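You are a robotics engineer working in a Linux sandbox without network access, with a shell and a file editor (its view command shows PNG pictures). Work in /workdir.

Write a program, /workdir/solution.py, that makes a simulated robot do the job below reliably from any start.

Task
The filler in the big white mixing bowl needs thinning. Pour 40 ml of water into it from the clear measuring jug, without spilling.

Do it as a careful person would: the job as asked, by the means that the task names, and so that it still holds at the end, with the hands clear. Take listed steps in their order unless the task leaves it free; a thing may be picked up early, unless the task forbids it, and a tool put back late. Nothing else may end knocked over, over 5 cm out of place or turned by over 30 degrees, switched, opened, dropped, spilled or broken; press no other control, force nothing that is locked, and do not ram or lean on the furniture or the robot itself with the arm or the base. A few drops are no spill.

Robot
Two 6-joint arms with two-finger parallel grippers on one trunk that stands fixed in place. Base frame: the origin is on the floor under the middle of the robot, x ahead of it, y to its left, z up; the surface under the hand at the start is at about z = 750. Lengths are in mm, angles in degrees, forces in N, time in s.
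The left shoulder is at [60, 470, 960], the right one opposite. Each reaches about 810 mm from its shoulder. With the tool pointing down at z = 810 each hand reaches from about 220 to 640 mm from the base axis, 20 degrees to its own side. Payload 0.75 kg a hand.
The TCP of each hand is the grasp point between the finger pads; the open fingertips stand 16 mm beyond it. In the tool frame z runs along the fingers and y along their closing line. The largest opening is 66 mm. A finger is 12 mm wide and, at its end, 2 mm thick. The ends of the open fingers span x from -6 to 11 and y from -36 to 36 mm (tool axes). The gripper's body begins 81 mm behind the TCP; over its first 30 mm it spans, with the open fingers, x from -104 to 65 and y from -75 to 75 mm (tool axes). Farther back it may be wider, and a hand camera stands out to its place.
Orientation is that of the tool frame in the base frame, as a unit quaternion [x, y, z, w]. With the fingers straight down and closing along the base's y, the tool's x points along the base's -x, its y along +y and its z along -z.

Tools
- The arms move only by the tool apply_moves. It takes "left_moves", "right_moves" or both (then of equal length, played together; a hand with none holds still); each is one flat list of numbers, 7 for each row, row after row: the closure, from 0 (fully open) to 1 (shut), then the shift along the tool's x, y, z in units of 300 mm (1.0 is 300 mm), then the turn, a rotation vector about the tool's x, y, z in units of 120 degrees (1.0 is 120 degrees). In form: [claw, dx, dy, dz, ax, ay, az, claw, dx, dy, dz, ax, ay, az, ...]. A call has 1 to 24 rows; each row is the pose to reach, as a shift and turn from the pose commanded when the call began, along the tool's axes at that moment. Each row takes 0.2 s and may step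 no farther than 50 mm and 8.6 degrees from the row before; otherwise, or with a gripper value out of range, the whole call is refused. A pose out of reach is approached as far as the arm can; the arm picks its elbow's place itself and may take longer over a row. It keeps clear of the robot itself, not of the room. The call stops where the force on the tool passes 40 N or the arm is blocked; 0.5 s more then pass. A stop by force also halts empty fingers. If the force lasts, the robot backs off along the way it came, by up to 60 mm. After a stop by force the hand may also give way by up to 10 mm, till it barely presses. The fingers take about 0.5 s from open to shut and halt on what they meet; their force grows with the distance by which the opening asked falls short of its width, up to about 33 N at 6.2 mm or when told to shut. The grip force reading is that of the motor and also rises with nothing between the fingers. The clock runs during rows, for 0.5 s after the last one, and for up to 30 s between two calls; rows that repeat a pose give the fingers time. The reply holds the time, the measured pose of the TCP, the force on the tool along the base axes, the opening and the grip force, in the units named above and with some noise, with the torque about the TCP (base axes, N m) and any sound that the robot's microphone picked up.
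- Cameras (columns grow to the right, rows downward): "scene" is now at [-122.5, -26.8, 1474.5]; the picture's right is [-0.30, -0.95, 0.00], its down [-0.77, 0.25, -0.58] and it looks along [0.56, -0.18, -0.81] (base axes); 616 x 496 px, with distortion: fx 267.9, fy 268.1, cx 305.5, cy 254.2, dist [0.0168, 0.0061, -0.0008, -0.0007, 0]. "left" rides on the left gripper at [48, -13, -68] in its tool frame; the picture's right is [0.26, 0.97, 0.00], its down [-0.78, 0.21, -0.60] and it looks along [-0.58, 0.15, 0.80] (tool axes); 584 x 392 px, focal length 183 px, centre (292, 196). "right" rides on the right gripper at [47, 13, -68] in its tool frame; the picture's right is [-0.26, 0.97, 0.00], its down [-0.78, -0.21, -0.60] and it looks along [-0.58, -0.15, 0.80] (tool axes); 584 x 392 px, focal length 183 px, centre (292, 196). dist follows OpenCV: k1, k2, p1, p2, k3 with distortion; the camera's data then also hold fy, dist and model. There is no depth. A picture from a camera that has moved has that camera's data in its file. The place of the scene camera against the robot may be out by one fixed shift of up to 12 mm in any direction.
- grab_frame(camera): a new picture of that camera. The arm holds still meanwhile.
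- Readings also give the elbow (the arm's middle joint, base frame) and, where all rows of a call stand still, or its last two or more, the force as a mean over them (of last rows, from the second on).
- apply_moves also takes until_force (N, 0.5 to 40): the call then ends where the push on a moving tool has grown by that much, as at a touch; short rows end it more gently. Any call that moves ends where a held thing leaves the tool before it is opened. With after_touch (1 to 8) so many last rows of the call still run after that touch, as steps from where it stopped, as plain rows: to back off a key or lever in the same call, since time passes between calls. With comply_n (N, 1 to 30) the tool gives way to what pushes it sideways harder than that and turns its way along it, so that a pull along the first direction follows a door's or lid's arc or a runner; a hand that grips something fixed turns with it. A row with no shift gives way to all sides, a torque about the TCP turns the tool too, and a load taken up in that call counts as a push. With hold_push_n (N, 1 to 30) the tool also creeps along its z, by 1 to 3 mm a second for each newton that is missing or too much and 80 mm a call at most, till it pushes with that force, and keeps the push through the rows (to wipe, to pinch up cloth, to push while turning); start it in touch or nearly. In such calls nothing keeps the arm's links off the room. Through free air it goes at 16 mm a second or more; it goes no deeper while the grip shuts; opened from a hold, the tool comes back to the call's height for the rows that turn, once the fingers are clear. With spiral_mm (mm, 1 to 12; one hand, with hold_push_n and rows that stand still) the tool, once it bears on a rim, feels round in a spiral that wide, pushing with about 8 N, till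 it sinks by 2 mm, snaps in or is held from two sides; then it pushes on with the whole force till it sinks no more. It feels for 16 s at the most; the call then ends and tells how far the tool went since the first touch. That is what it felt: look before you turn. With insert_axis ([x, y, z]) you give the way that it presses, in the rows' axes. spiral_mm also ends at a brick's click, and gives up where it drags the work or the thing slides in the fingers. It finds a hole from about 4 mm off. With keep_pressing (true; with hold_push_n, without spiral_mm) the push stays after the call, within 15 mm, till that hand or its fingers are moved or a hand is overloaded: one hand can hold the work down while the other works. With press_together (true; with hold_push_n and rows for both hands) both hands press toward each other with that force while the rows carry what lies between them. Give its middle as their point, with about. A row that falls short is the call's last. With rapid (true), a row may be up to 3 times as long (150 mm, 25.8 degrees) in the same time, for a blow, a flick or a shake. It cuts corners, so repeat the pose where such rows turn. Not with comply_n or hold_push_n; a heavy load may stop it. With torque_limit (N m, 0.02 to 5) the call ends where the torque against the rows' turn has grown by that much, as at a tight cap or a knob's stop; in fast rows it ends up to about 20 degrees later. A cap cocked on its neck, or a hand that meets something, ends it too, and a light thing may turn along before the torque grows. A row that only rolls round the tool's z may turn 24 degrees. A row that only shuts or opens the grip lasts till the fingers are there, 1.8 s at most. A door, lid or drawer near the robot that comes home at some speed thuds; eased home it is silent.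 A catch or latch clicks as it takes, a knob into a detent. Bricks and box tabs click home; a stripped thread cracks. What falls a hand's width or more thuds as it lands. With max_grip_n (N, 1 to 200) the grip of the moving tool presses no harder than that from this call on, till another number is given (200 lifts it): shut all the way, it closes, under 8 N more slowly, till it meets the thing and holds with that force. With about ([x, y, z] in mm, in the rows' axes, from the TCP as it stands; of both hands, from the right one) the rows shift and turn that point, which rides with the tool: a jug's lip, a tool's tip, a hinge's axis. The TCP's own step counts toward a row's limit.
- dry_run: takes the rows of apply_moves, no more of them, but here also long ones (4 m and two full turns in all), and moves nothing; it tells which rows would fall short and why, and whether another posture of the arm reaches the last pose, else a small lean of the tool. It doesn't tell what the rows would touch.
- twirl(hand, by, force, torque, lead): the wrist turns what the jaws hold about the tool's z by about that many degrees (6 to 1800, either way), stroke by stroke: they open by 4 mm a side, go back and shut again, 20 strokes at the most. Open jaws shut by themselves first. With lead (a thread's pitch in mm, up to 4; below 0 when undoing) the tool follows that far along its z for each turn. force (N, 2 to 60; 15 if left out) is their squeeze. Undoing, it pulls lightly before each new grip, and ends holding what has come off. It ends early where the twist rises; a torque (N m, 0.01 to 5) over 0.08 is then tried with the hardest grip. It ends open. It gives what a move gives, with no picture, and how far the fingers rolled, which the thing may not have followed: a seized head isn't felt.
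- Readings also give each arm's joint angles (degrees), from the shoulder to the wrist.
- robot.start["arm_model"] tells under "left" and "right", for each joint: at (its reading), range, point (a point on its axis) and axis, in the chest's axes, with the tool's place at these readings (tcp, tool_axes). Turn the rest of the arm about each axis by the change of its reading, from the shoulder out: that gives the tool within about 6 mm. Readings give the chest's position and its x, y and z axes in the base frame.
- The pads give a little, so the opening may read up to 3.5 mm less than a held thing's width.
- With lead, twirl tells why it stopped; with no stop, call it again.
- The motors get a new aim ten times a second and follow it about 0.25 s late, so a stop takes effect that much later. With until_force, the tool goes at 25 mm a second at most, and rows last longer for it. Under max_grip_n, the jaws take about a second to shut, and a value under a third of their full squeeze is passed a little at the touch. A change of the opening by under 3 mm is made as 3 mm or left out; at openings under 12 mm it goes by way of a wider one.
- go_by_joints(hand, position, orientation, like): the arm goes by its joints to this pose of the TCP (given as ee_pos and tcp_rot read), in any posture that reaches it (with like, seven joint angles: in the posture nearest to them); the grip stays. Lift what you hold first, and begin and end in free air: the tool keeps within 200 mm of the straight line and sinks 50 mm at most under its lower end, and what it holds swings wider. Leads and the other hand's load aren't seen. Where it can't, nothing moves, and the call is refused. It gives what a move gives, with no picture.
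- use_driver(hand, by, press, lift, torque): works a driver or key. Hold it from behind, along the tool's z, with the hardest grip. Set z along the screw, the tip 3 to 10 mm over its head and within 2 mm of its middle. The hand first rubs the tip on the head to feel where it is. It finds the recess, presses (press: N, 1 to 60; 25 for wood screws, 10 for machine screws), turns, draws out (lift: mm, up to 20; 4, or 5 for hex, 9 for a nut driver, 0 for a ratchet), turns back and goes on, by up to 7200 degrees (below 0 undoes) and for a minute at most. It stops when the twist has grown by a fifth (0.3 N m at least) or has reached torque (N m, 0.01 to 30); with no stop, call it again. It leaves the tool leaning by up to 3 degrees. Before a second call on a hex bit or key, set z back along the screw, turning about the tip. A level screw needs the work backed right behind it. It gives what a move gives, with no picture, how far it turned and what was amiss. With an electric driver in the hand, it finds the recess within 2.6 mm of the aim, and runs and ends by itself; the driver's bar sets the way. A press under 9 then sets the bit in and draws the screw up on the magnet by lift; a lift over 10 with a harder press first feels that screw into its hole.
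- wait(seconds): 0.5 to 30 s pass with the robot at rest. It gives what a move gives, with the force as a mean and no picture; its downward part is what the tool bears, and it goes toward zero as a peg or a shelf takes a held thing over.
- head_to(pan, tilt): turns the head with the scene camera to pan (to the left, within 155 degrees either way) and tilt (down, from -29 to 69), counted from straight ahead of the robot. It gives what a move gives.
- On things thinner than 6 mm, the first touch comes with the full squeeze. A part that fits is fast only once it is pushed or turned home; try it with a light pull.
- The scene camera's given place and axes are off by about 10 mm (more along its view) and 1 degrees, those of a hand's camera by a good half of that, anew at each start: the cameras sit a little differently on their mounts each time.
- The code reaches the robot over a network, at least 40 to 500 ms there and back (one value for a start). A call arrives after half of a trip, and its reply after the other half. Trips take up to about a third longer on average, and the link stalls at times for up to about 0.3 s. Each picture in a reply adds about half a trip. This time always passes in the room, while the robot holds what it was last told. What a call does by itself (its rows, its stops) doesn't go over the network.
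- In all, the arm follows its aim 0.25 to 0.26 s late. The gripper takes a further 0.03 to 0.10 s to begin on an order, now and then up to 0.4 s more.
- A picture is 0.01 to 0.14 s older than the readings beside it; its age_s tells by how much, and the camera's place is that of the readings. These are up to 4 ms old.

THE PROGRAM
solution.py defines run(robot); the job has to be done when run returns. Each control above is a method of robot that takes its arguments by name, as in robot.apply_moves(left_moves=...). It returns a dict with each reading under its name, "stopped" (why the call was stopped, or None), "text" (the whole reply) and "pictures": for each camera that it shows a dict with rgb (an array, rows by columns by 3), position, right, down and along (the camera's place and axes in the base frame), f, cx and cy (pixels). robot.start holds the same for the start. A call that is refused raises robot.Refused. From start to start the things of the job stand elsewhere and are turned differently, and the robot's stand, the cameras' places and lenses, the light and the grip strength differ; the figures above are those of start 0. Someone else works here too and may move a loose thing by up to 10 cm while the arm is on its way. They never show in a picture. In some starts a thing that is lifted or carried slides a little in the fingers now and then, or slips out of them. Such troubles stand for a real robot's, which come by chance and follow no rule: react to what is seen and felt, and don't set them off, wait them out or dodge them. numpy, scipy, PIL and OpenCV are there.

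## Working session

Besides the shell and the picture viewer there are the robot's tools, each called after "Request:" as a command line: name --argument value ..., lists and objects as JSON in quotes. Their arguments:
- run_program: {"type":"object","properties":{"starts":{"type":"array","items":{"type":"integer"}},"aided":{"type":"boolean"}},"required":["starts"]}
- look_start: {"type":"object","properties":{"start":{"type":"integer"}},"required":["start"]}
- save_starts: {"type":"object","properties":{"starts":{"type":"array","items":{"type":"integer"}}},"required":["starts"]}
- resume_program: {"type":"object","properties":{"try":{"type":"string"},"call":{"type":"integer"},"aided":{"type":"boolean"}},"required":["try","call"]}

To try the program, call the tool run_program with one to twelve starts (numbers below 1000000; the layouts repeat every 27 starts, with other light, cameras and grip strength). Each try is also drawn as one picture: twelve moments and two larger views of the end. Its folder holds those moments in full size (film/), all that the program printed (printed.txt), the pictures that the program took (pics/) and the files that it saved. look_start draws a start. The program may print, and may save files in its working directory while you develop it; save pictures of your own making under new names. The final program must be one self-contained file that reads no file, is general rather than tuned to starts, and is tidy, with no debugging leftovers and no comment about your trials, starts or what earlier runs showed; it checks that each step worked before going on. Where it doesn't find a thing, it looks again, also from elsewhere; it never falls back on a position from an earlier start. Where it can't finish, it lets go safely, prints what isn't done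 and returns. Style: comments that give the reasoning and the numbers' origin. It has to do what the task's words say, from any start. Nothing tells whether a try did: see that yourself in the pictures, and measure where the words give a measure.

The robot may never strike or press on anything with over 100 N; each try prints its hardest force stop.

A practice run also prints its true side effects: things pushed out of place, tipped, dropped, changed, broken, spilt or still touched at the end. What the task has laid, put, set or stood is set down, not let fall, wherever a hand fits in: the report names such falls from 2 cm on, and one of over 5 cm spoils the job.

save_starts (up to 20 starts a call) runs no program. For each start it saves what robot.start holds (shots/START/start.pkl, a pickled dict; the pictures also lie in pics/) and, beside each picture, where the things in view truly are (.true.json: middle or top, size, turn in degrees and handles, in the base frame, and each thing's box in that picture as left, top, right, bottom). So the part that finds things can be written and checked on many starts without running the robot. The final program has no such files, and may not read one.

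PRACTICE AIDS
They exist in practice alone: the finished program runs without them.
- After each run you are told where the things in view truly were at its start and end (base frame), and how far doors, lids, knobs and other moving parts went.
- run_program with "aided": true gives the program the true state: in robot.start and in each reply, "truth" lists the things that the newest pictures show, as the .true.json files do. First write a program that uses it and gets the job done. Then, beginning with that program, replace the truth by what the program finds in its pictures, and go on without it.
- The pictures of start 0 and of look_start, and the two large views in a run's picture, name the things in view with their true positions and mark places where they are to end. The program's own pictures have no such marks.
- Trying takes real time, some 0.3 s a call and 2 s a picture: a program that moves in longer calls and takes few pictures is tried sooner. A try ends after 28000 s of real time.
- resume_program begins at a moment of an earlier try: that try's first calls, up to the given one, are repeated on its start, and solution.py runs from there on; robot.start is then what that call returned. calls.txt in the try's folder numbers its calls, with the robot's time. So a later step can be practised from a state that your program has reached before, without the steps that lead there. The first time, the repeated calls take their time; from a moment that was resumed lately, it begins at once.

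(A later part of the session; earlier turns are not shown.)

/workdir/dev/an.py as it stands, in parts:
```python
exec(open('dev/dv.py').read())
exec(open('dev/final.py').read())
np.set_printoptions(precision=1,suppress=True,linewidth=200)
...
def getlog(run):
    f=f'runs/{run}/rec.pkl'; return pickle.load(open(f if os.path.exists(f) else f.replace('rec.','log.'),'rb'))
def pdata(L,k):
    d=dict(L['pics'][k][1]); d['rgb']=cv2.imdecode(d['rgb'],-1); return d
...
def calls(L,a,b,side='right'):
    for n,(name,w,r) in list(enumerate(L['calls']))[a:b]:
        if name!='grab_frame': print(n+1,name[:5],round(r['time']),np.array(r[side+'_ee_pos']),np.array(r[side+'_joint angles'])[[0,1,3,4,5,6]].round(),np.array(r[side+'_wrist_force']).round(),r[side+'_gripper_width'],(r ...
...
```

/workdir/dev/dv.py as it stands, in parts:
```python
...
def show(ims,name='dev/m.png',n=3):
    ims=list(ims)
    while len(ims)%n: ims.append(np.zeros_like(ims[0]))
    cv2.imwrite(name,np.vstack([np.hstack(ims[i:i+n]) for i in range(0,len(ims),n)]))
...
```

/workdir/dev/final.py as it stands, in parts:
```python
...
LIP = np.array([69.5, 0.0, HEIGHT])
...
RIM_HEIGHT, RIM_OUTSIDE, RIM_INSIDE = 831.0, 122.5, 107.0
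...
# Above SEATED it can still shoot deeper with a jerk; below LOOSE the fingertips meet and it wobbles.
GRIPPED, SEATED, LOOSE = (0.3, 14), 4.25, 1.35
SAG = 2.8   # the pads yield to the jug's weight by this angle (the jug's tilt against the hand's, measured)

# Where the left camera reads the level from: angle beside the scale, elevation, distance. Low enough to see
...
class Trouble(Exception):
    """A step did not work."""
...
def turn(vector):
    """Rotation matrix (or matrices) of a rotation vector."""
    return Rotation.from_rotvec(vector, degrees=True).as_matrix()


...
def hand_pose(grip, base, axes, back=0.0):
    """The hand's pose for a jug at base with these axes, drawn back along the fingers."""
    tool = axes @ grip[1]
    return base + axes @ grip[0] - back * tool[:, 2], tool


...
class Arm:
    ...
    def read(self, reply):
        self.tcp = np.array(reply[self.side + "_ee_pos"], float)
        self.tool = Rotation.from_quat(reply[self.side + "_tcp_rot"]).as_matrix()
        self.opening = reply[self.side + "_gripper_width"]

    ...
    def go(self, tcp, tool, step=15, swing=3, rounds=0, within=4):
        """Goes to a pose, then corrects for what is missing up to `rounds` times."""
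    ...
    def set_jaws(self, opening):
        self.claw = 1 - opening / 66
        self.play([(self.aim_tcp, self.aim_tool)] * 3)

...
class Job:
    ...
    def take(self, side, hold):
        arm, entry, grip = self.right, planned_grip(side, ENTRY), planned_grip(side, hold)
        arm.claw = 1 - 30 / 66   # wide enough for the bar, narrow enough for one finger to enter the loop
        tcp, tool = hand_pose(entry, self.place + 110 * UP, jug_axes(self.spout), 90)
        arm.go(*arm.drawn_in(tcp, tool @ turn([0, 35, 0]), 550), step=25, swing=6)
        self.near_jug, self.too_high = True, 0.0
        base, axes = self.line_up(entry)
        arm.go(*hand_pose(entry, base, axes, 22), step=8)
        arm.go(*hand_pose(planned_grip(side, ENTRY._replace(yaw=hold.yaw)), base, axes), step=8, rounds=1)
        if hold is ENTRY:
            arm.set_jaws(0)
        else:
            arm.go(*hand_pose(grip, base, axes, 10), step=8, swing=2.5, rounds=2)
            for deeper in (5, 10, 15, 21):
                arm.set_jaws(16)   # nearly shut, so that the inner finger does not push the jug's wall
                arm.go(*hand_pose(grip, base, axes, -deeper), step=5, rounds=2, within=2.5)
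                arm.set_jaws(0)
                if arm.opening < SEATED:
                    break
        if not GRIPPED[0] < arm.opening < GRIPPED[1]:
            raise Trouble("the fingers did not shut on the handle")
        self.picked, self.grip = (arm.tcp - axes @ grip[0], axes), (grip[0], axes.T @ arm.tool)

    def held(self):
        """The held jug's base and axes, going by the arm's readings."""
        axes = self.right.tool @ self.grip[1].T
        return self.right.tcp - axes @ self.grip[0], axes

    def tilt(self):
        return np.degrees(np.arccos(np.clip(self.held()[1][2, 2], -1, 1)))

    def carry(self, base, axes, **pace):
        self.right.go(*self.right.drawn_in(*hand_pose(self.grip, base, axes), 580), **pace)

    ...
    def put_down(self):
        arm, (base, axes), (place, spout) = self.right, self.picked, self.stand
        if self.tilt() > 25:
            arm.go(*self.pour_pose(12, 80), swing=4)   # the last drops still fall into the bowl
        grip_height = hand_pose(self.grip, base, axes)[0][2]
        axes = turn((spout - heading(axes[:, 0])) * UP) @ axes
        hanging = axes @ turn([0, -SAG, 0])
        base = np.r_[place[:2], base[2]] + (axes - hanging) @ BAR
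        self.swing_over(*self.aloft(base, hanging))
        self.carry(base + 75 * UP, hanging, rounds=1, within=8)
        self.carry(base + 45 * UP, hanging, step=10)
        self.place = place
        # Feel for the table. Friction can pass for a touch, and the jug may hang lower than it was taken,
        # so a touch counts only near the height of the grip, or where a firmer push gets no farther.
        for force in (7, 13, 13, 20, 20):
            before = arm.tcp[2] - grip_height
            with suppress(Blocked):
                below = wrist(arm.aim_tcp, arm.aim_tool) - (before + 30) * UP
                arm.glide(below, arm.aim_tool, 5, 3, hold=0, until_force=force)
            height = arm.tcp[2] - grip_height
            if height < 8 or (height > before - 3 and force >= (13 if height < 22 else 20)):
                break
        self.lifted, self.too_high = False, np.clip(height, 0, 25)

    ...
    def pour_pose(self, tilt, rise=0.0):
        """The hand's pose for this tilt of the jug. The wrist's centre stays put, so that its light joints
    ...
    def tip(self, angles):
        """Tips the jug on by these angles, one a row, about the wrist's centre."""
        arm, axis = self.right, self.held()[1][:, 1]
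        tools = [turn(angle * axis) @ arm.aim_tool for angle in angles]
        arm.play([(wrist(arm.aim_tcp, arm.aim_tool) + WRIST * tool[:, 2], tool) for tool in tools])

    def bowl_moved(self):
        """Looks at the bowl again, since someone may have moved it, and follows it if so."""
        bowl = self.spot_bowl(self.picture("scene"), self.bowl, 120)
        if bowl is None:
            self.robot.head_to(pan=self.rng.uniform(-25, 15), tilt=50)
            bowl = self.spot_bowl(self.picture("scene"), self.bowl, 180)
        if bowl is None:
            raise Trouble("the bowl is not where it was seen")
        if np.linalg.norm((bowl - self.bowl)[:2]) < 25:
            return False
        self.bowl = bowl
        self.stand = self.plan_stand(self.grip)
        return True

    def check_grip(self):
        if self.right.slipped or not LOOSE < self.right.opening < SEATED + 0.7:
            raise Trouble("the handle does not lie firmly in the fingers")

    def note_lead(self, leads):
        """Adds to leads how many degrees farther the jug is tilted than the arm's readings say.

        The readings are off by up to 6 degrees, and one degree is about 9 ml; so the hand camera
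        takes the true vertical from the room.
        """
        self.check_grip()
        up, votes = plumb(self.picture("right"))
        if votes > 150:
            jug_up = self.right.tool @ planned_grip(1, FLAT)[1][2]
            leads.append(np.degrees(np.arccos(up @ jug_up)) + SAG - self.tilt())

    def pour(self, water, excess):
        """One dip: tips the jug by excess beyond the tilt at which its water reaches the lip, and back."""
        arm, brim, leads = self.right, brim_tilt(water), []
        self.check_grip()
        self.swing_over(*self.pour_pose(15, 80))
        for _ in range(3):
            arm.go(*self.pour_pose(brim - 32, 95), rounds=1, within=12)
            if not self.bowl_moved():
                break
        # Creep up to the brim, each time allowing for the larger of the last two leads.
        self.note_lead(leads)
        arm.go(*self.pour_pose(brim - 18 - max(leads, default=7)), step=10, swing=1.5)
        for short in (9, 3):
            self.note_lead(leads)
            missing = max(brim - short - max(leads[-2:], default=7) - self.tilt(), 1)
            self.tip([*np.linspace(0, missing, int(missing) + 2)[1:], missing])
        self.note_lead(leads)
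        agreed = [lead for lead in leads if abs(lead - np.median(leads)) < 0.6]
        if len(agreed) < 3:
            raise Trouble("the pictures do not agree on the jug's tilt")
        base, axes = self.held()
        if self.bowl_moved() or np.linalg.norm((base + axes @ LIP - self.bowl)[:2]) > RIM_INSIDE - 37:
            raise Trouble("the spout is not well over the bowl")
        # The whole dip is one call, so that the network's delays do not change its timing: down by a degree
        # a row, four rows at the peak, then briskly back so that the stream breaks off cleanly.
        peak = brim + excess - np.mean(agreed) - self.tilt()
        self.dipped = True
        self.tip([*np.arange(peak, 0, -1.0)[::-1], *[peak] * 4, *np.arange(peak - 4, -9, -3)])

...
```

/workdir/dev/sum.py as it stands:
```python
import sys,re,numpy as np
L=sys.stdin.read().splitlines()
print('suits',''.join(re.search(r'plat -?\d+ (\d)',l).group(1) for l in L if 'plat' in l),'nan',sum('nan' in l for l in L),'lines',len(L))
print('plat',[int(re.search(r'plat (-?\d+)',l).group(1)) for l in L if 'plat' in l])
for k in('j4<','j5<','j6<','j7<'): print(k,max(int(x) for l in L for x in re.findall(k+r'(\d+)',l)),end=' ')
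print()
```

View /workdir/dev/m.png

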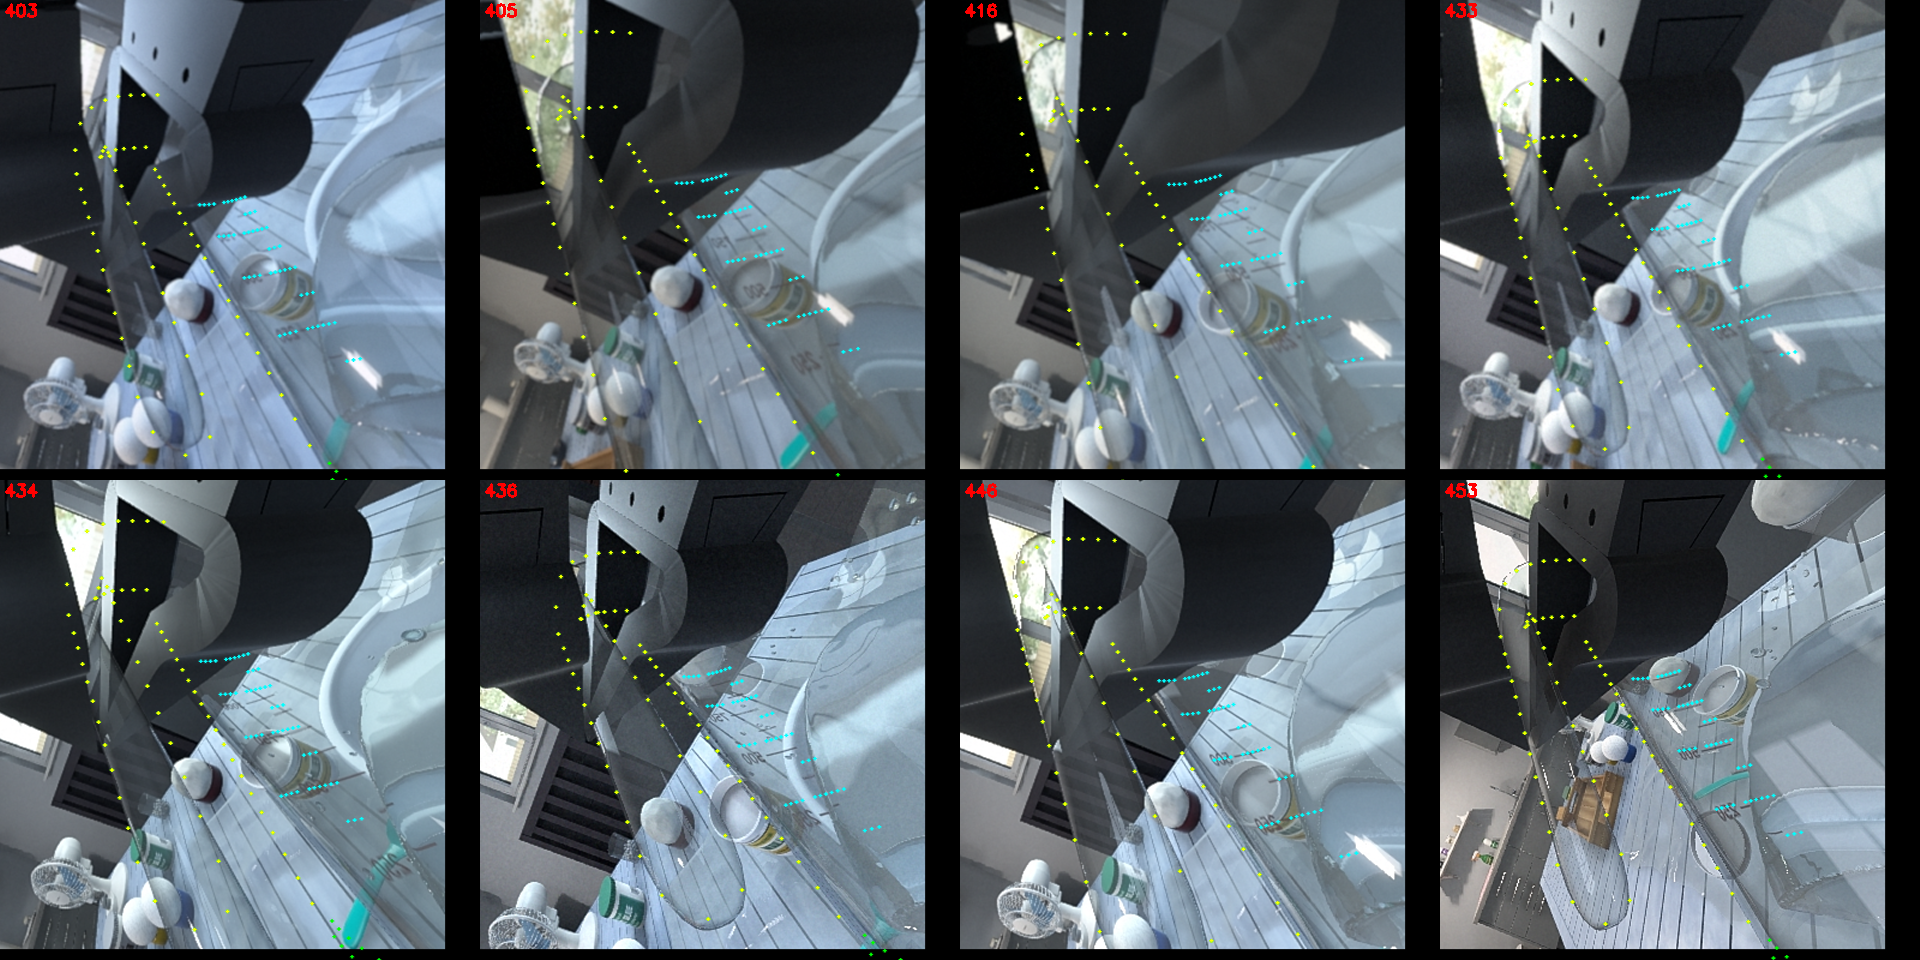

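```bash
cd /workdir; cat > dev/b3.py <<'E'
exec(open('dev/an.py').read())
for r in sys.argv[1:]:
    try: L=getlog(r)
    except Exception: continue
    gs=[(c,a) for c,p,a in L['notes'] if a[0]=='grip']; s=r[:3]+':'+r[-3:]
    for c,a in gs:
        if a[-1][0]==28: continue
        # openings of the shut tries before
        pre=[]; n=c-1
        while n>0 and L['calls'][n][2].get('right_gripper_width',0)<20:
            w=L['calls'][n][2].get('right_gripper_width')
            if w is not None and w<12: pre.append(w)
            n-=1
        seq=[]; n=c
        while n<len(L['calls']) and L['calls'][n][2].get('right_gripper_width',0)<12:
            w=L['calls'][n][2].get('right_gripper_width')
            if w is not None and (not seq or abs(w-seq[-1])>.05): seq.append(w)
            n+=1
        s+=f"\n    {'F' if a[-1][0]==8 else 'S'} {pre[::-1]} > {seq}"
    print(s)
E
python3 dev/b3.py $(ls runs | grep -E '^04[78]_' | tr '\n' ' ')
```

```text
047:400
    S [2.3] > [2.3, 2.0]
    F [4.3, 3.1] > [2.7, 2.3]
    F [3.1] > [2.3, 2.0, 1.6, 1.2]
047:401
    S [3.6] > [3.2, 2.8, 2.4]
    F [2.8] > [2.0, 1.6, 0.8]
    F [2.4] > [1.6, 0.8, 0.4]
047:403
    S [2.7] > [3.0, 2.7, 3.0, 2.7]
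    F [2.7] > [2.3]
    S [3.4] > [3.0]
    S [3.4] > [3.0]
    S [4.2, 3.8] > [3.4]
    S [3.8] > [3.4]
    S [3.0] > [3.0]
    S [3.4] > [3.0]
    S [3.8] > [3.4]
    S [3.4] > [3.4]
047:405
    S [2.7] > [2.5, 1.3]
047:416
    S [3.4] > [2.9, 2.4, 2.2]
    F [2.9] > [2.4, 1.4, 1.0, 0.8]
047:418
    S [3.9] > [3.6, 3.4]
    F [3.9, 2.9] > [2.3, 2.1]
    F [4.4, 2.9] > [2.3, 2.1]
047:421
    S [4.9, 4.5, 4.2] > [3.8]
    F [3.5] > [2.8, 2.4]
    S [3.1] > [2.8]
    F [3.1] > [2.4]
047:422
    S [2.6] > [2.3, 2.1]
    F [3.4] > [2.9, 2.3, 1.3, 1.0]
    F [2.6] > [2.3, 1.8, 1.3]
048:403
    S [3.8] > [3.4, 3.0]
    F [3.8] > [2.7]
048:405
    S [3.4] > [2.9, 2.7, 2.1]
    F [3.6] > [3.0, 2.5, 1.9]
048:416
    S [4.1] > [3.5, 2.9, 2.2, 1.8]
    F [3.9] > [2.9]
048:433
    S [3.1] > [3.1, 2.9]
    F [3.3] > [2.6]
048:434
    S [3.7] > [3.1, 2.5, 1.9]
    F [4.0] > [3.4, 2.8]
048:436
    S [3.7] > [3.4, 1.9, 0.9, 1.2, 0.9]
    S [3.4] > [3.1, 2.2]
    F [3.7] > [2.5, 1.9, 1.6, 1.2]
    F [3.4] > [1.9, 1.6, 0.9]
048:446
    S [3.5] > [3.1, 2.7]
    F [5.9, 5.1, 4.3, 2.7] > [2.3, 2.0, 1.6, 0.8]
048:453
    S [3.4] > [3.4, 2.9, 2.5, 2.0, 1.8]
    F [4.7, 3.4] > [2.9, 2.0, 1.3, 1.4, 1.3]
    F [4.9, 4.1] > [3.4, 3.1, 2.5, 2.0, 1.4]
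    F [4.9, 4.1] > [3.4, 3.2, 2.7]
    F [4.9, 4.1] > [3.2, 2.5, 1.6, 1.1, 1.3, 1.1]
```

```bash
cd /workdir; ls runs/048_start453 runs/048_start453/film | tr '\n' ' '; cat runs/048_start453/printed.txt | cut -c1-400; cat > dev/b4.py <<'E'
exec(open('dev/an.py').read())
L=getlog('048_start453')
print([(k,c,i['call']) for k,(c,d,i) in enumerate(L['pics']) if c=='scene'])
ks=[k for k,(c,d,i) in enumerate(L['pics']) if c=='scene']
a=L['pics'][41][2]['call']; calls(L,a-9,a+32)
E
python3 dev/b4.py
```

```text
runs/048_start453: calls.txt film film.png log.pkl pics printed.txt solution.py  runs/048_start453/film: 00_0s.png 01_20s.png 02_56s.png 03_83s.png 04_110s.png 05_148s.png 06_186s.png 07_254s.png 08_317s.png 09_387s.png 10_490s.png 11_535s.png take 18 3.4 down 7/1.8 water 212.5
take 8 3.4 Starting over, since the handle does not lie firmly in the fingers.
down 10/1.3 water 213.3
take 8 4.1 Starting over, since the pictures do not agree on the jug's tilt.
down 7/1.4 water 213.6
take 8 4.1 Starting over, since the pictures do not agree on the jug's tilt.
down 8/2.7 water 208.0
take 8 4.1 dip 6.83 [1.9 2.2 3.2 2.2] 1.1 down 8/1.1 water 167.5
Done: by the jug's level, 45.0 ml were poured into the bowl.
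[(0, 'scene', 3), (14, 'scene', 76), (25, 'scene', 131), (40, 'scene', 192), (55, 'scene', 254), (60, 'scene', 262)]
185 apply 332 [354.8   6.8 842.2] [  40.   50.   93.  106.   70. -146.] [ 1.  1. -1.] 15.7 
186 apply 333 [354.1  10.1 840.5] [  40.   51.   92.  106.   70. -144.] [-10. -12.   8.] 15.7 
187 apply 334 [354.   11.2 841. ] [  40.   51.   92.  106.   70. -145.] [-8. -7.  6.] 4.1 
188 apply 336 [353.   10.8 849.6] [  40.   49.   93.  104.   68. -142.] [ 12.  10. -15.] 3.4 
189 apply 339 [354.2  13.4 990.3] [  40.   31.   93.   96.   65. -121.] [ -2.  -0. -14.] 3.2 
190 apply 343 [ 598.8  -61.4 1126.1] [ 31.  28.  67.  67.  22. -55.] [-10.  -6.  -8.] 3.2 
191 apply 345 [ 587.9  -59.5 1123.8] [ 31.  27.  67.  61.  26. -33.] [ 9.  6. -8.] 2.7 
192 apply 346 [ 579.7  -63.7 1155.4] [ 31.  24.  67.  62.  27. -34.] [13.  8. -6.] 2.7 
195 apply 350 [ 590.7  -49.3 1088.6] [ 31.  30.  71.  86.  26. -50.] [-5. -1.  0.] 2.7 
197 apply 353 [ 583.2  -46.  1083.2] [ 31.  30.  71.  85.  29. -40.] [-1.  0. -2.] 2.7 
199 apply 355 [ 580.6  -44.6 1082.2] [ 31.  30.  72.  85.  30. -36.] [ 0.  0. -2.] 2.7 
201 apply 358 [ 598.9  -67.6 1144.8] [ 31.  26.  67.  68.  22. -59.] [  5.   2. -10.] 2.7 
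202 apply 362 [ 347.7   -6.1 1040.5] [  38.   28.   88.   90.   74. -121.] [1. 0. 2.] 2.7 
203 apply 365 [347.3  -4.5 934.6] [  38.   39.   91.   93.   75. -136.] [0. 0. 2.] 2.7 
204 apply 366 [348.8  -1.8 915.6] [  38.   42.   90.   94.   75. -136.] [-14. -11.   3.] 2.7 
205 apply 368 [347.4  -2.5 887. ] [  38.   46.   90.   95.   75. -139.] [-14. -11.   3.] 2.7 
206 apply 370 [350.2   0.  849. ] [  38.   52.   87.   97.   76. -145.] [ 3.  2. -3.] 2.7 stopped in row 11 (right hand): the force on the t
207 apply 372 [350.2  -0.1 848.8] [  38.   52.   87.   97.   76. -145.] [ 4.  3. -2.] 2.7 stopped in row 4 (right hand): the force on the to
209 apply 373 [350.1  -0.6 848.1] [  38.   52.   87.   96.   76. -144.] [ 2.  1. -2.] 15.7 
210 apply 375 [356.4 -13.3 845.2] [  36.   52.   88.   95.   77. -145.] [ 8.  7. -2.] 15.8 
211 apply 376 [356.2 -13.6 845.2] [  36.   52.   88.   95.   77. -145.] [ 3.  4. -0.] 29.9 
212 apply 378 [377.4 -68.1 836.2] [  29.   52.   90.   90.   82. -146.] [ 12.   8. -10.] 29.9 
213 apply 381 [ 399.5 -118.8  859.9] [  25.   39.   94.   69.   72. -128.] [16.  8. -8.] 29.9 
214 apply 383 [ 402.2 -124.3  889.7] [  24.   35.   94.   68.   73. -124.] [13.  8. -7.] 29.9 
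215 apply 384 [ 399.7 -125.4  972.7] [  24.   26.   91.   64.   78. -112.] [-3. -1. -9.] 29.9 
216 apply 387 [ 432.8  -96.  1012.9] [ 39.  30.  58.  16.  85. -66.] [-19. -15.  -9.] 65.9 
218 apply 393 [ 433.3  -95.1 1013.5] [ 39.  30.  58.  16.  85. -66.] [-11. -10.  -6.] 65.9 
220 apply 397 [ 433.3  -94.8 1013.5] [ 39.  30.  57.  16.  85. -66.] [-10.  -7.  -2.] 65.9 
222 apply 399 [ 433.3  -94.7 1013.4] [ 39.  30.  57.  16.  85. -66.] [-8. -6. -2.] 65.9 
224 apply 401 [ 433.3  -94.6 1013.3] [ 39.  30.  57.  16.  85. -66.] [-6. -6. -1.] 65.9 
```

```bash
cd /workdir; cat > dev/b5.py <<'E'
exec(open('dev/an.py').read())
L=getlog('048_start453')
ims=[cv2.putText(cv2.resize(cv2.cvtColor(pdata(L,k)['rgb'],cv2.COLOR_RGB2BGR)[90:330,170:490],None,fx=2,fy=2,interpolation=cv2.INTER_CUBIC),str(k),(5,20),0,.7,(0,255,255),2) for k in (0,25,40,55)]
show(ims,n=2)
E
python3 dev/b5.py; python3 -c "
import cv2; a=cv2.imread('/workdir/runs/048_start453/film/11_535s.png'); print(a.shape); b=cv2.imread('/workdir/runs/048_start453/film.png'); print(b.shape); cv2.imwrite('/workdir/dev/m2.png', b[b.shape[0]*55//100:])"
```

```text
(400, 640, 3)
(1000, 1280, 3)
```

View /workdir/dev/m2.png

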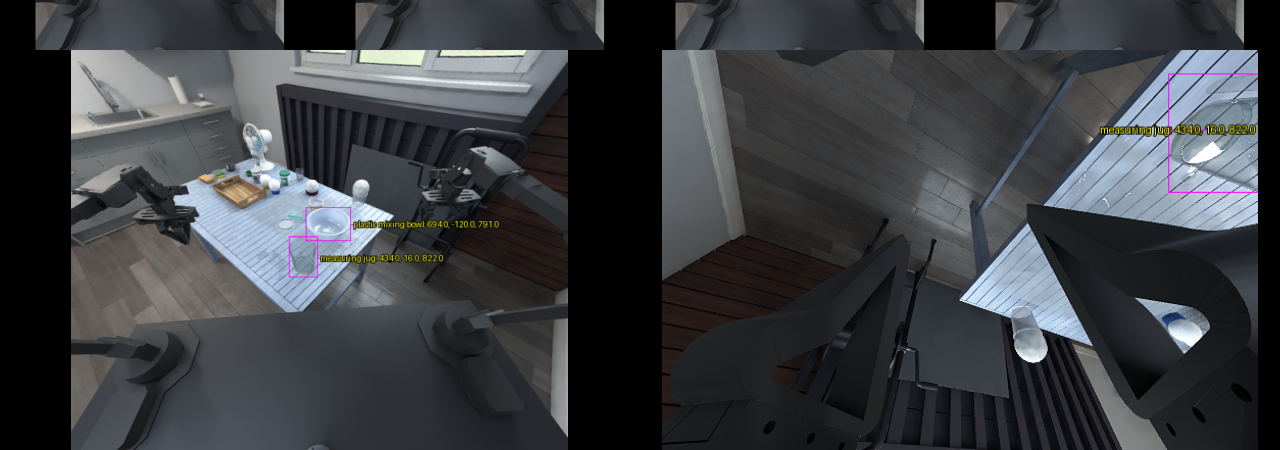

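```bash
cd /workdir; grep -ho "dip [0-9.]* \[[^]]*\] [0-9.]*" runs/04[78]_*/printed.txt
```

```text
dip 7.72 [-0.3 -0.3 -0.3 -0.2] 2.7
dip 6.77 [-1.1 -1.3  1.2 -1.1] 2.5
dip 6.56 [2.2 2.  2.5 2.4] 2.9
dip 6.88 [0.4 0.3 0.5 0.4] 2.6
dip 7.69 [-0.4 -0.3 -0.4 -0.3] 3.4
dip 7.27 [1.8 1.8 1.7 1.7] 1.6
dip 6.98 [2.5 2.3 2.4 2.4] 1.6
dip 6.83 [1.9 2.2 3.2 2.2] 1.1
```

```bash
cd /workdir; cp dev/final.py dev/final_a.py; python3 - <<'E'
s=open('dev/final.py').read()
def rep(a,b):
    global s
    assert s.count(a)==1,a
    s=s.replace(a,b)
rep('''GRIPPED, SEATED, LOOSE = (0.3, 14), 4.25, 1.35
SAG = 2.8   # the pads yield to the jug's weight by this angle (the jug's tilt against the hand's, measured)
''','''GRIPPED, SEATED, LOOSE = (0.3, 14), 3.75, 1.35
# The pads yield to the jug's weight: its tilt against the hand's, measured for a nearly loose and a firm hold.
SAG_OPENINGS, SAGS = (1.6, 2.1), (3.4, 2.9)
''')
rep('''            for deeper in (5, 10, 15, 21):
                arm.set_jaws(16)   # nearly shut, so that the inner finger does not push the jug's wall
                arm.go(*hand_pose(grip, base, axes, -deeper), step=5, rounds=2, within=2.5)
                arm.set_jaws(0)
                if arm.opening < SEATED:
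                    break
''','''            deeper = 5
            for _ in range(4):
                arm.set_jaws(16)   # nearly shut, so that the inner finger does not push the jug's wall
                arm.go(*hand_pose(grip, base, axes, -deeper), step=5, rounds=2, within=2.5)
                arm.set_jaws(0)
                if arm.opening < SEATED:
                    break
                deeper += min(3 + 5 * (arm.opening - SEATED), 6)   # 5 mm deeper is about 1 mm less opening
''')
rep('''    def carry(self, base, axes, **pace):''','''    def sag(self):
        return np.interp(self.right.opening, SAG_OPENINGS, SAGS)

    def carry(self, base, axes, **pace):''')
rep("hanging = axes @ turn([0, -SAG, 0])","hanging = axes @ turn([0, -self.sag(), 0])")
rep('''    def bowl_moved(self):''','''    def creep(self, tilt):
        """Tips the jug on to this tilt, by a degree a row at most, so that the water stays calm."""
        missing = max(tilt - self.tilt(), 1)
        self.tip([*np.linspace(0, missing, int(missing) + 2)[1:], missing])

    def bowl_moved(self):''')
rep('''        """Adds to leads how many degrees farther the jug is tilted than the arm's readings say.
''','''        """Adds to leads how many degrees farther the hand tilts the jug than the arm's readings say.
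''')
rep("np.degrees(np.arccos(up @ jug_up)) + SAG - self.tilt())","np.degrees(np.arccos(up @ jug_up)) - self.tilt())")
a=s.index("        # Creep up to the brim, each time"); b=s.index("        self.dipped = True")
s=s[:a]+'''        # Five pictures on the way toward the brim, since the room shows few upright edges at some tilts.
        # Until they agree, each step allows for the larger of the last two leads.
        self.note_lead(leads)
        self.creep(brim - 26)
        self.note_lead(leads)
        arm.go(*self.pour_pose(brim - 21 - max(leads, default=4)), step=10, swing=1.5)
        for short in (16, 11):
            self.note_lead(leads)
            self.creep(brim - short - max(leads[-2:], default=4))
        self.note_lead(leads)
        agreed = [lead for lead in leads if abs(lead - np.median(leads)) < 0.6]
        if len(agreed) < 3:
            raise Trouble("the pictures do not agree on the jug's tilt")
        if self.bowl_moved():
            raise Trouble("the bowl has been moved")
        brim -= np.mean(agreed)
        self.creep(brim - self.sag() - 3)
        self.check_grip()
        base, axes = self.held()
        if np.linalg.norm((base + axes @ LIP - self.bowl)[:2]) > RIM_INSIDE - 37:
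            raise Trouble("the spout is not well over the bowl")
        # The whole dip is one call, so that the network's delays do not change its timing: down by a degree
        # a row, four rows at the peak, then briskly back so that the stream breaks off cleanly.
        peak = brim + excess - self.sag() - self.tilt()
'''+s[b:]
open('dev/final.py','w').write(s)
E
sed -n '/def pour(self/,/def do(self/p' dev/final.py; cat dev/paths2.py | head -70
```

```text
    def pour(self, water, excess):
        """One dip: tips the jug by excess beyond the tilt at which its water reaches the lip, and back."""
        arm, brim, leads = self.right, brim_tilt(water), []
        self.check_grip()
        self.swing_over(*self.pour_pose(15, 80))
        for _ in range(3):
            arm.go(*self.pour_pose(brim - 32, 95), rounds=1, within=12)
            if not self.bowl_moved():
                break
        # Five pictures on the way toward the brim, since the room shows few upright edges at some tilts.
        # Until they agree, each step allows for the larger of the last two leads.
        self.note_lead(leads)
        self.creep(brim - 26)
        self.note_lead(leads)
        arm.go(*self.pour_pose(brim - 21 - max(leads, default=4)), step=10, swing=1.5)
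        for short in (16, 11):
            self.note_lead(leads)
            self.creep(brim - short - max(leads[-2:], default=4))
        self.note_lead(leads)
        agreed = [lead for lead in leads if abs(lead - np.median(leads)) < 0.6]
        if len(agreed) < 3:
            raise Trouble("the pictures do not agree on the jug's tilt")
        if self.bowl_moved():
            raise Trouble("the bowl has been moved")
        brim -= np.mean(agreed)
        self.creep(brim - self.sag() - 3)
        self.check_grip()
        base, axes = self.held()
        if np.linalg.norm((base + axes @ LIP - self.bowl)[:2]) > RIM_INSIDE - 37:
            raise Trouble("the spout is not well over the bowl")
        # The whole dip is one call, so that the network's delays do not change its timing: down by a degree
        # a row, four rows at the peak, then briskly back so that the stream breaks off cleanly.
        peak = brim + excess - self.sag() - self.tilt()
        self.dipped = True
        self.tip([*np.arange(peak, 0, -1.0)[::-1], *[peak] * 4, *np.arange(peak - 4, -9, -3)])

    def do(self):
import sys,json,glob,types,numpy as np
sys.path.insert(0,'/workdir'); import solution as S, pickle
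from scipy.spatial.transform import Rotation as R
B={}; exec(open('dev/base.py').read(),B)
class Robot:
    def __init__(s,n):
        s.start=pickle.load(open(f'shots/{n}/start.pkl','rb')); s.r={k:v for k,v in s.start.items() if k!='pictures'}; s.tr={'left':[],'right':[]}; s.tag='turn'
    def apply_moves(s,**k):
        for side in('left','right'):
            if side+'_moves' in k:
                Q=R.from_quat(s.r[side+'_tcp_rot']); p=np.array(s.r[side+'_ee_pos'])
                rows=np.reshape(k[side+'_moves'],(-1,7)); d=np.diff(np.vstack([np.zeros(7),rows]),axis=0)
                assert len(rows)<=24 and np.linalg.norm(d[:,1:4],axis=1).max()*300<=50 and np.linalg.norm(d[:,4:],axis=1).max()*120<=8.6,(np.linalg.norm(d[:,1:4],axis=1).max()*300,np.linalg.norm(d[:,4:],axis=1).max()*120)
                if 'until_force' in k: rows=rows[:-6]
                for row in rows:
                    P=p+Q.apply(row[1:4]*300); q=Q*R.from_rotvec(row[4:]*120,degrees=True); sol=B['ik'](side,P,q.as_matrix()); s.tr[side].append((s.tag,sol[0] if sol else np.full(6,np.nan),P,q.as_matrix()))
                s.r[side+'_ee_pos']=P; s.r[side+'_tcp_rot']=q.as_quat(); s.r[side+'_gripper_width']=max(66*(1-row[0]),2); s.r['time']+=len(rows)*.2+.75
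        return dict(s.r,stopped=None)
    def wait(s,seconds): return dict(s.r,stopped=None)
    def head_to(s,**k): pass
class F:
    def __init__(s,pic,model,*a,**k): s.model=model; s.state=model.expected; s.merit=99; s.pose=model.pose(s.state)
S.NOISY=False; S.Fit=F; S.Job.spot_bowl=lambda job,*a:job.bowl; S.Job.picture=lambda s,c: types.SimpleNamespace(eye=np.zeros(3))
S.Job.note_lead=lambda s,l:(l.append(2.),setattr(s,'leads',l))
_sh=S.Job.nudge
def sh(s,a,d): _sh(s,a,d); s.deg=d
S.Job.nudge=sh
def hover(job,place,bs):
    for b in bs: job.right.look_from(*job.right.viewpoint(np.r_[place[:2],820],b,55,290))
import os
DX=np.array(eval(os.environ.get('DX','0,0,0')),float); DS=float(os.environ.get('DS',0))
for n in range(27):
    T={}
    for f in glob.glob(f'shots/{n}/pics/*.true.json'):
        d=json.load(open(f)); d=d if isinstance(d,list) else d.get('things',d)
        for t in d: T[t['name']]=t
    j=T['measuring jug']; base=np.array(j['centre'])-11.5*S.level_dir(j['yaw']); base[2]=750
    r=Robot(n); job=S.Job(r); job.bowl=np.r_[T['plastic mixing bowl']['centre'][:2],831]; a=job.right
    job.room=S.Picture(r.start['pictures']['scene'],3); job.room=types.SimpleNamespace(project=lambda p:p[:,:2]*0,channels={"table":np.zeros((9,9),np.float32)})
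    job.left.park(); a.park(); hover(job,base,(200,240,280) if len(sys.argv)>1 else (200,)); job.origin=job.place=base; job.spout=S.wrapped(j['yaw']+180); ax=S.jug_axes(job.spout)
    ok=job.suits(base,job.spout,45); side=1 if ax[:, 1] @ (base + ax @ S.BAR - a.shoulder) > 0 else -1
    sp0=job.spout; job.stand=None; seq=''
    while job.stand is None:
        job.rearrange(); seq+='s' if job.stand is None else 'L'
        if job.stand is None: job.spout=S.heading(job.held()[1][:,0]) if 0 else job.spout+job.deg
    print(seq.ljust(3),round(sp0),end=' ')
    place,spout=job.stand; place=place+DX; spout=spout+DS; ok=job.suits(place,spout,45); hover(job,place,(285,245,205) if len(sys.argv)>1 else (285,)); job.place,job.spout=place,spout; t1=r.r['time']
    r.tag='gauge'; w=job.gauge(); r.tag='pour'; job.handle(1,S.FLAT,job.lift,lambda:job.pour(w,6.5)); hover(job,place,(285,)); t2=r.r['time']; job.finish()
    out=''
    for sd,tag in (('right','turn'),('left','gauge'),('right','pour')):
        q=np.array([t[1] for t in r.tr[sd] if t[0]==tag]); out+=f' {tag[0]} j4<{q[:,2].max():.0f} j5<{np.abs(q[:,3]).max():.0f} {q[:,4].min():.0f}<j6<{q[:,4].max():.0f} j7<{np.abs(q[:,5]).max():.0f}'
    P,Q=job.pour_pose(65); ax=Q@job.grip[1].T; lip=P-ax@job.grip[0]+ax@S.LIP
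    pts=np.array([[x,y,z] for x in(-6,11) for y in(-8,8) for z in(16,0)]+[[x,y,z] for x in(-30,30) for y in(-35,35) for z in(-50,)]+[[x,y,-81] for x in(-104,0,65) for y in(-75,0,75)])
    W=np.vstack([t[2]+pts@t[3].T for t in r.tr['left'] if t[0]=='gauge'])-place; clear=np.hypot(np.hypot(W[:,0],W[:,1])-S.radius(W[:,2].clip(0,145)),(W[:,2]-145).clip(0)).min()
    U=np.vstack([t[2]+S.UNDERSIDE@t[3].T for t in r.tr['right']]); plat=np.maximum(U[:,0]-180,U[:,2]-833).min()
    print(n,side,'plat',round(plat),int(ok),base[:2].round(),place[:2].round(),spout,'clr',round(clear),round(np.linalg.norm((lip-job.bowl)[:2])),out,round(t1),round(t2-t1))
```

```bash
cd /workdir; cat dev/final.py dev/x13.py > solution.py; time python3 dev/paths2.py | python3 dev/sum.py; python3 -m pyflakes dev/final.py 2>&1 | head; awk 'length>120' dev/final.py
```

```text
suits 111111111111111111111111111 nan 0 lines 27
plat [11, -2, 4, 5, -3, 2, 4, 5, 23, 5, 2, 75, 6, 5, 2, 57, 4, -9, 1, 17, 5, 47, 34, 7, 25, 43, 5]
j4< 152 j5< 142 j6< 114 j7< 172 
python3.13: No module named pyflakes
real	0m5.022s
user	0m4.869s
sys	0m0.241s
```

Request:
run_program --starts '[516,518,519,520,521,522,525,534]' --aided false

```text
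start 516: the program ran to its end; ended at 553 s after 267 calls; force stops 0; side effects: none; picture: runs/049_start516/film.png
truly, at the start (base frame, mm): measuring jug middle [322.0, -59.0, 822.0], turned -70.0 degrees; plastic mixing bowl middle [625.0, -144.0, 790.0], turned -90.0 degrees; tub lid middle [507.0, 83.0, 755.0], turned -90.0 degrees; plastic spoon middle [600.0, 59.0, 758.0], turned -72.0 degrees; plastic drop sheet middle [646.0, -12.0, 752.0], its own corners [[421.0, 338.0, 764.0], [432.0, -359.0, 756.0], [857.0, -352.0, 751.0], [809.0, 333.0, 757.0]], 100% lying open
truly, at the end (base frame, mm): measuring jug middle [338.0, -56.0, 822.0], turned -145.0 degrees; plastic mixing bowl middle [625.0, -144.0, 791.0], turned -90.0 degrees; wooden tray middle [525.0, 575.0, 781.0], turned -90.0 degrees
take -28 8.2 take -18 3.6 down 5/3.0 water 209.8
take 8 3.6 dip 7.26 [-2.5 -2.6 -2.4 -2.5 -2.5] 2.6 down 0/2.6 water 178.8
take 8 3.3 dip 4.17 [-2.7 -2.8 -2.4 -2.5 -2.5] 2.6 down 0/2.6 water 173.1
take 8 3.6 dip 3.52 [-2.8 -2.7 -2.6 -2.5 -2.6] 3.0 down 0/3.0 water 172.0
Done: by the jug's level, 37.8 ml were poured into the bowl.

start 518: the program ran to its end; ended at 19 s after 8 calls; force stops 0; side effects: none; picture: runs/049_start518/film.png
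truly, at the start (base frame, mm): measuring jug middle [327.0, -23.0, 822.0], turned -76.0 degrees; plastic mixing bowl middle [625.0, -94.0, 790.0], turned -90.0 degrees; tub lid middle [507.0, 133.0, 755.0], turned -90.0 degrees; plastic spoon middle [600.0, 109.0, 758.0], turned -72.0 degrees; plastic drop sheet middle [646.0, 38.0, 752.0], its own corners [[421.0, 388.0, 764.0], [432.0, -309.0, 756.0], [857.0, -302.0, 751.0], [809.0, 383.0, 757.0]], 100% lying open
truly, at the end (base frame, mm): measuring jug middle [327.0, -23.0, 822.0], turned -76.0 degrees; plastic mixing bowl middle [625.0, -94.0, 790.0], turned -90.0 degrees; wooden tray middle [525.0, 625.0, 781.0], turned -90.0 degrees
Not done: there is no free place within reach to stand the jug. Poured so far: 0 of 40 ml.

start 519: the program ran to its end; ended at 338 s after 172 calls; force stops 0; side effects: none; picture: runs/049_start519/film.png
truly, at the start (base frame, mm): measuring jug middle [324.0, -166.0, 822.0], turned 107.0 degrees; plastic mixing bowl middle [625.0, -144.0, 790.0], turned -90.0 degrees; tub lid middle [507.0, 83.0, 755.0], turned -90.0 degrees; plastic spoon middle [600.0, 59.0, 758.0], turned -72.0 degrees
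truly, at the end (base frame, mm): measuring jug middle [338.0, -72.0, 822.0], turned -139.0 degrees; plastic mixing bowl middle [625.0, -144.0, 791.0], turned -90.0 degrees; wooden tray middle [525.0, 575.0, 781.0], turned -90.0 degrees
take 18 3.5 down 21/3.2 water 242.8
take 8 3.5 dip 6.72 [ -9.8  -9.9 -10.1 -10.   -9.9] 3.2 down 0/3.2 Not done: the bowl and the standing jug were not found. Poured so far: 0 of 40 ml and one dip that was not measured.

start 520: the program ran to its end; ended at 263 s after 133 calls; force stops 0; side effects: none; picture: runs/049_start520/film.png
truly, at the start (base frame, mm): measuring jug middle [342.0, 77.0, 822.0], turned -96.0 degrees; plastic mixing bowl middle [625.0, -94.0, 790.0], turned -90.0 degrees; tub lid middle [507.0, 133.0, 755.0], turned -90.0 degrees; plastic spoon middle [600.0, 109.0, 758.0], turned -72.0 degrees; plastic drop sheet middle [646.0, 38.0, 752.0], its own corners [[421.0, 388.0, 764.0], [432.0, -309.0, 756.0], [857.0, -302.0, 751.0], [809.0, 383.0, 757.0]], 100% lying open
truly, at the end (base frame, mm): measuring jug middle [344.0, 67.0, 822.0], turned -145.0 degrees; plastic mixing bowl middle [625.0, -94.0, 791.0], turned -90.0 degrees; tub lid middle [507.0, 133.0, 755.0], turned -90.0 degrees
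take -18 4.2 down 7/3.5 water 248.5
take 8 3.6 dip 6.64 [-7.2 -7.  -7.2 -7.  -7.1] 2.8 down 0/2.8 water 211.2
Done: by the jug's level, 37.3 ml were poured into the bowl.

start 521: the program ran to its end; ended at 410 s after 208 calls; force stops 0; side effects: none; picture: runs/049_start521/film.png
truly, at the start (base frame, mm): measuring jug middle [373.0, -9.0, 822.0], turned 107.0 degrees; plastic mixing bowl middle [675.0, -94.0, 790.0], turned -90.0 degrees; tub lid middle [557.0, 133.0, 755.0], turned -90.0 degrees; plastic spoon middle [650.0, 109.0, 758.0], turned -72.0 degrees
truly, at the end (base frame, mm): measuring jug middle [331.0, -21.0, 822.0], turned -138.0 degrees; plastic mixing bowl middle [675.0, -94.0, 790.0], turned -90.0 degrees
take 18 2.7 down 17/2.9 water 230.5
take 8 4.0 dip 6.9 [-6.7 -6.5 -6.7 -7.2 -6.8] 3.2 down 0/3.2 water 201.5
take 8 3.2 dip 4.41 [-7.  -7.1 -7.2 -7.1 -7.1] 3.0 down 2/2.5 water 189.8
Done: by the jug's level, 40.7 ml were poured into the bowl.

start 522: the program ran to its end; ended at 436 s after 203 calls; force stops 0; side effects: none; picture: runs/049_start522/film.png
truly, at the start (base frame, mm): measuring jug middle [322.0, -71.0, 822.0], turned -69.0 degrees; plastic mixing bowl middle [625.0, -144.0, 790.0], turned -90.0 degrees; tub lid middle [507.0, 83.0, 755.0], turned -90.0 degrees; plastic spoon middle [600.0, 59.0, 758.0], turned -72.0 degrees; plastic drop sheet middle [646.0, -12.0, 752.0], its own corners [[421.0, 338.0, 764.0], [432.0, -359.0, 756.0], [857.0, -352.0, 751.0], [809.0, 333.0, 757.0]], 100% lying open
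truly, at the end (base frame, mm): measuring jug middle [335.0, -52.0, 822.0], turned -145.0 degrees; plastic mixing bowl middle [625.0, -145.0, 791.0], turned -90.0 degrees; wooden tray middle [525.0, 575.0, 781.0], turned -90.0 degrees
take -28 8.6 take -18 3.6 down 0/3.2 water 246.8
take 8 3.0 dip 6.66 [-4.2 -4.1 -3.8 -4.  -3.7] 2.5 down 0/2.5 water 213.7
take 8 3.6 dip 3.61 [-4.1 -4.  -3.7 -3.6 -3.7] 2.9 down 0/2.9 water 208.5
Done: by the jug's level, 38.4 ml were poured into the bowl.

start 525: the program ran to its end; ended at 1503 s after 718 calls; force stops 0; side effects: none; picture: runs/049_start525/film.png
truly, at the start (base frame, mm): measuring jug middle [329.0, -5.0, 822.0], turned -94.0 degrees; plastic mixing bowl middle [625.0, -94.0, 790.0], turned -90.0 degrees; tub lid middle [507.0, 133.0, 755.0], turned -90.0 degrees; plastic spoon middle [600.0, 109.0, 758.0], turned -72.0 degrees; plastic drop sheet middle [646.0, 38.0, 752.0], its own corners [[421.0, 388.0, 764.0], [432.0, -309.0, 756.0], [857.0, -302.0, 751.0], [809.0, 383.0, 757.0]], 100% lying open
truly, at the end (base frame, mm): measuring jug middle [303.0, -6.0, 822.0], turned -139.0 degrees; plastic mixing bowl middle [625.0, -94.0, 790.0], turned -90.0 degrees; wooden tray middle [525.0, 625.0, 781.0], turned -90.0 degrees; tub lid middle [507.0, 133.0, 755.0], turned -90.0 degrees
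take -18 3.1 down 0/3.1 water 190.2
take 8 4.4 Starting over, since the bowl is not where it was seen.
down 0/4.2 take 28 9.9 water 190.0
take 8 3.9 Starting over, since the bowl is not where it was seen.
down 1/3.4 take 28 9.9 water 190.4
take 8 3.4 Starting over, since the bowl is not where it was seen.
down 0/3.1 water 190.9
take 8 3.6 Starting over, since the bowl is not where it was seen.
down 1/3.4 take 28 10.1 water 190.5
take 8 3.6 Starting over, since the bowl is not where it was seen.
down 1/3.4 take 28 10.1 water 190.0
take 8 3.4 Starting over, since the bowl is not where it was seen.
down 1/3.1 water 190.6
take 8 3.6 Starting over, since the bowl is not where it was seen.
down 1/3.4 take 28 10.1 water 189.8
take 8 3.4 Starting over, since the bowl is not where it was seen.
down 1/3.1 water 190.6
Not done: too many dips fell short. Poured so far: -0 of 40 ml.

start 534: the program ran to its end; ended at 216 s after 119 calls; force stops 0; side effects: none; picture: runs/049_start534/film.png
truly, at the start (base frame, mm): measuring jug middle [451.0, 78.0, 822.0], turned 135.0 degrees; plastic mixing bowl middle [693.0, -120.0, 790.0], turned -135.0 degrees
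truly, at the end (base frame, mm): measuring jug middle [434.0, 22.0, 822.0], turned -153.0 degrees; plastic mixing bowl middle [694.0, -120.0, 791.0], turned -135.0 degrees
take 18 3.7 down 16/2.8 water 219.7
take 8 3.7 dip 7.08 [-1.  -1.5 -1.1 -1.7] 2.8 down 4/1.6 water 174.9
Done: by the jug's level, 44.8 ml were poured into the bowl.
```

```bash
cd /workdir; cat > dev/b6.py <<'E'
exec(open('dev/an.py').read())
for r in sys.argv[1:]:
    L=getlog(r); f=[f for f in L['fits'] if f['kind']=='Fingers'][0]
    print(r,'mount',f['state'].round(2),round(f['merit'],1),'bowl',[(round(f['merit']),f['state'].round().astype(int).tolist()) for f in L['fits'] if f['kind']=='Bowl'][:6])
E
python3 dev/b6.py $(ls runs | grep -E '^04[89]_' | tr '\n' ' ')
```

```text
048_start403 mount [ 2.1  2.5 -6.6 -0.1  0.1 -0. ] 33.9 bowl [(75, [679, -124, 822]), (76, [679, -124, 822]), (60, [680, -125, 821])]
048_start405 mount [-1.5  0.3  9.2  0.   0.1 -0.1] 34.5 bowl [(88, [628, -90, 826]), (89, [628, -90, 826]), (69, [628, -90, 827])]
048_start416 mount [ 0.7  0.8 13.9  0.4  0.1  0.3] 38.1 bowl [(89, [665, -86, 845]), (89, [666, -86, 844]), (62, [668, -87, 842])]
048_start433 mount [-3.2 -0.5 -2.4  0.1 -0.1  0. ] 37.0 bowl [(90, [602, -151, 842]), (90, [602, -151, 842]), (75, [603, -151, 842])]
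048_start434 mount [ 0.  -1.6  1.9  0.1  0.1  0.1] 33.5 bowl [(71, [627, -184, 837]), (70, [627, -185, 838]), (67, [625, -184, 840])]
048_start436 mount [ 2.5 -3.7 -8.6  0.1  0.2  0.2] 30.5 bowl [(89, [644, -207, 838]), (90, [644, -207, 837]), (90, [645, -207, 837]), (69, [646, -207, 836])]
048_start446 mount [-2.   1.1  4.6 -0.1  0.1  0.1] 33.7 bowl [(68, [626, -184, 831]), (76, [626, -184, 830]), (61, [628, -185, 828])]
048_start453 mount [-3.1 -1.6 -5.5 -0.   0.   0.1] 32.1 bowl [(60, [686, -123, 817]), (63, [687, -123, 818]), (64, [687, -123, 817]), (64, [686, -123, 818]), (63, [686, -123, 818]), (50, [686, -123, 819])]
049_start516 mount [-2.1 -0.1  6.1  0.4 -0.2  0.9] 34.7 bowl [(82, [628, -169, 838]), (81, [630, -170, 836]), (60, [627, -169, 838]), (85, [627, -169, 838]), (71, [626, -169, 839]), (84, [626, -169, 839])]
049_start518 mount [-1.7  5.9 -3.2  0.  -0.1  0.2] 33.2 bowl [(91, [621, -89, 820])]
049_start519 mount [-0.3 -5.6  5.2  0.1  0.1  0.3] 26.6 bowl [(76, [624, -126, 842]), (77, [624, -126, 842]), (48, [624, -126, 842]), (77, [623, -126, 843]), (76, [624, -126, 846]), (82, [624, -126, 839])]
049_start520 mount [-1.2 -1.9 -2.5 -0.1  0.2 -0.2] 33.6 bowl [(88, [628, -86, 838]), (87, [629, -86, 838]), (63, [629, -86, 838])]
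049_start521 mount [-5.2 -4.6  6.2 -0.1 -0.3 -0.2] 29.6 bowl [(85, [669, -102, 830]), (88, [668, -102, 831]), (65, [668, -101, 832]), (94, [667, -102, 832]), (74, [666, -101, 832])]
049_start522 mount [ 4.2  2.  13.5  0.2  0.2  0.2] 32.7 bowl [(89, [622, -154, 809]), (89, [622, -155, 809]), (67, [622, -155, 808]), (94, [621, -154, 809]), (80, [622, -155, 808])]
049_start525 mount [ 0.7  0.3  2.9  0.   0.1 -0.4] 32.9 bowl [(56, [645, -55, 845]), (45, [641, -54, 848]), (33, [649, -56, 839]), (32, [647, -56, 842]), (46, [638, -54, 852]), (36, [637, -53, 854])]
049_start534 mount [  4.4  -2.9 -12.3  -0.1   0.2  -0.2] 32.2 bowl [(74, [691, -116, 847]), (73, [690, -116, 848]), (57, [690, -116, 848])]
```

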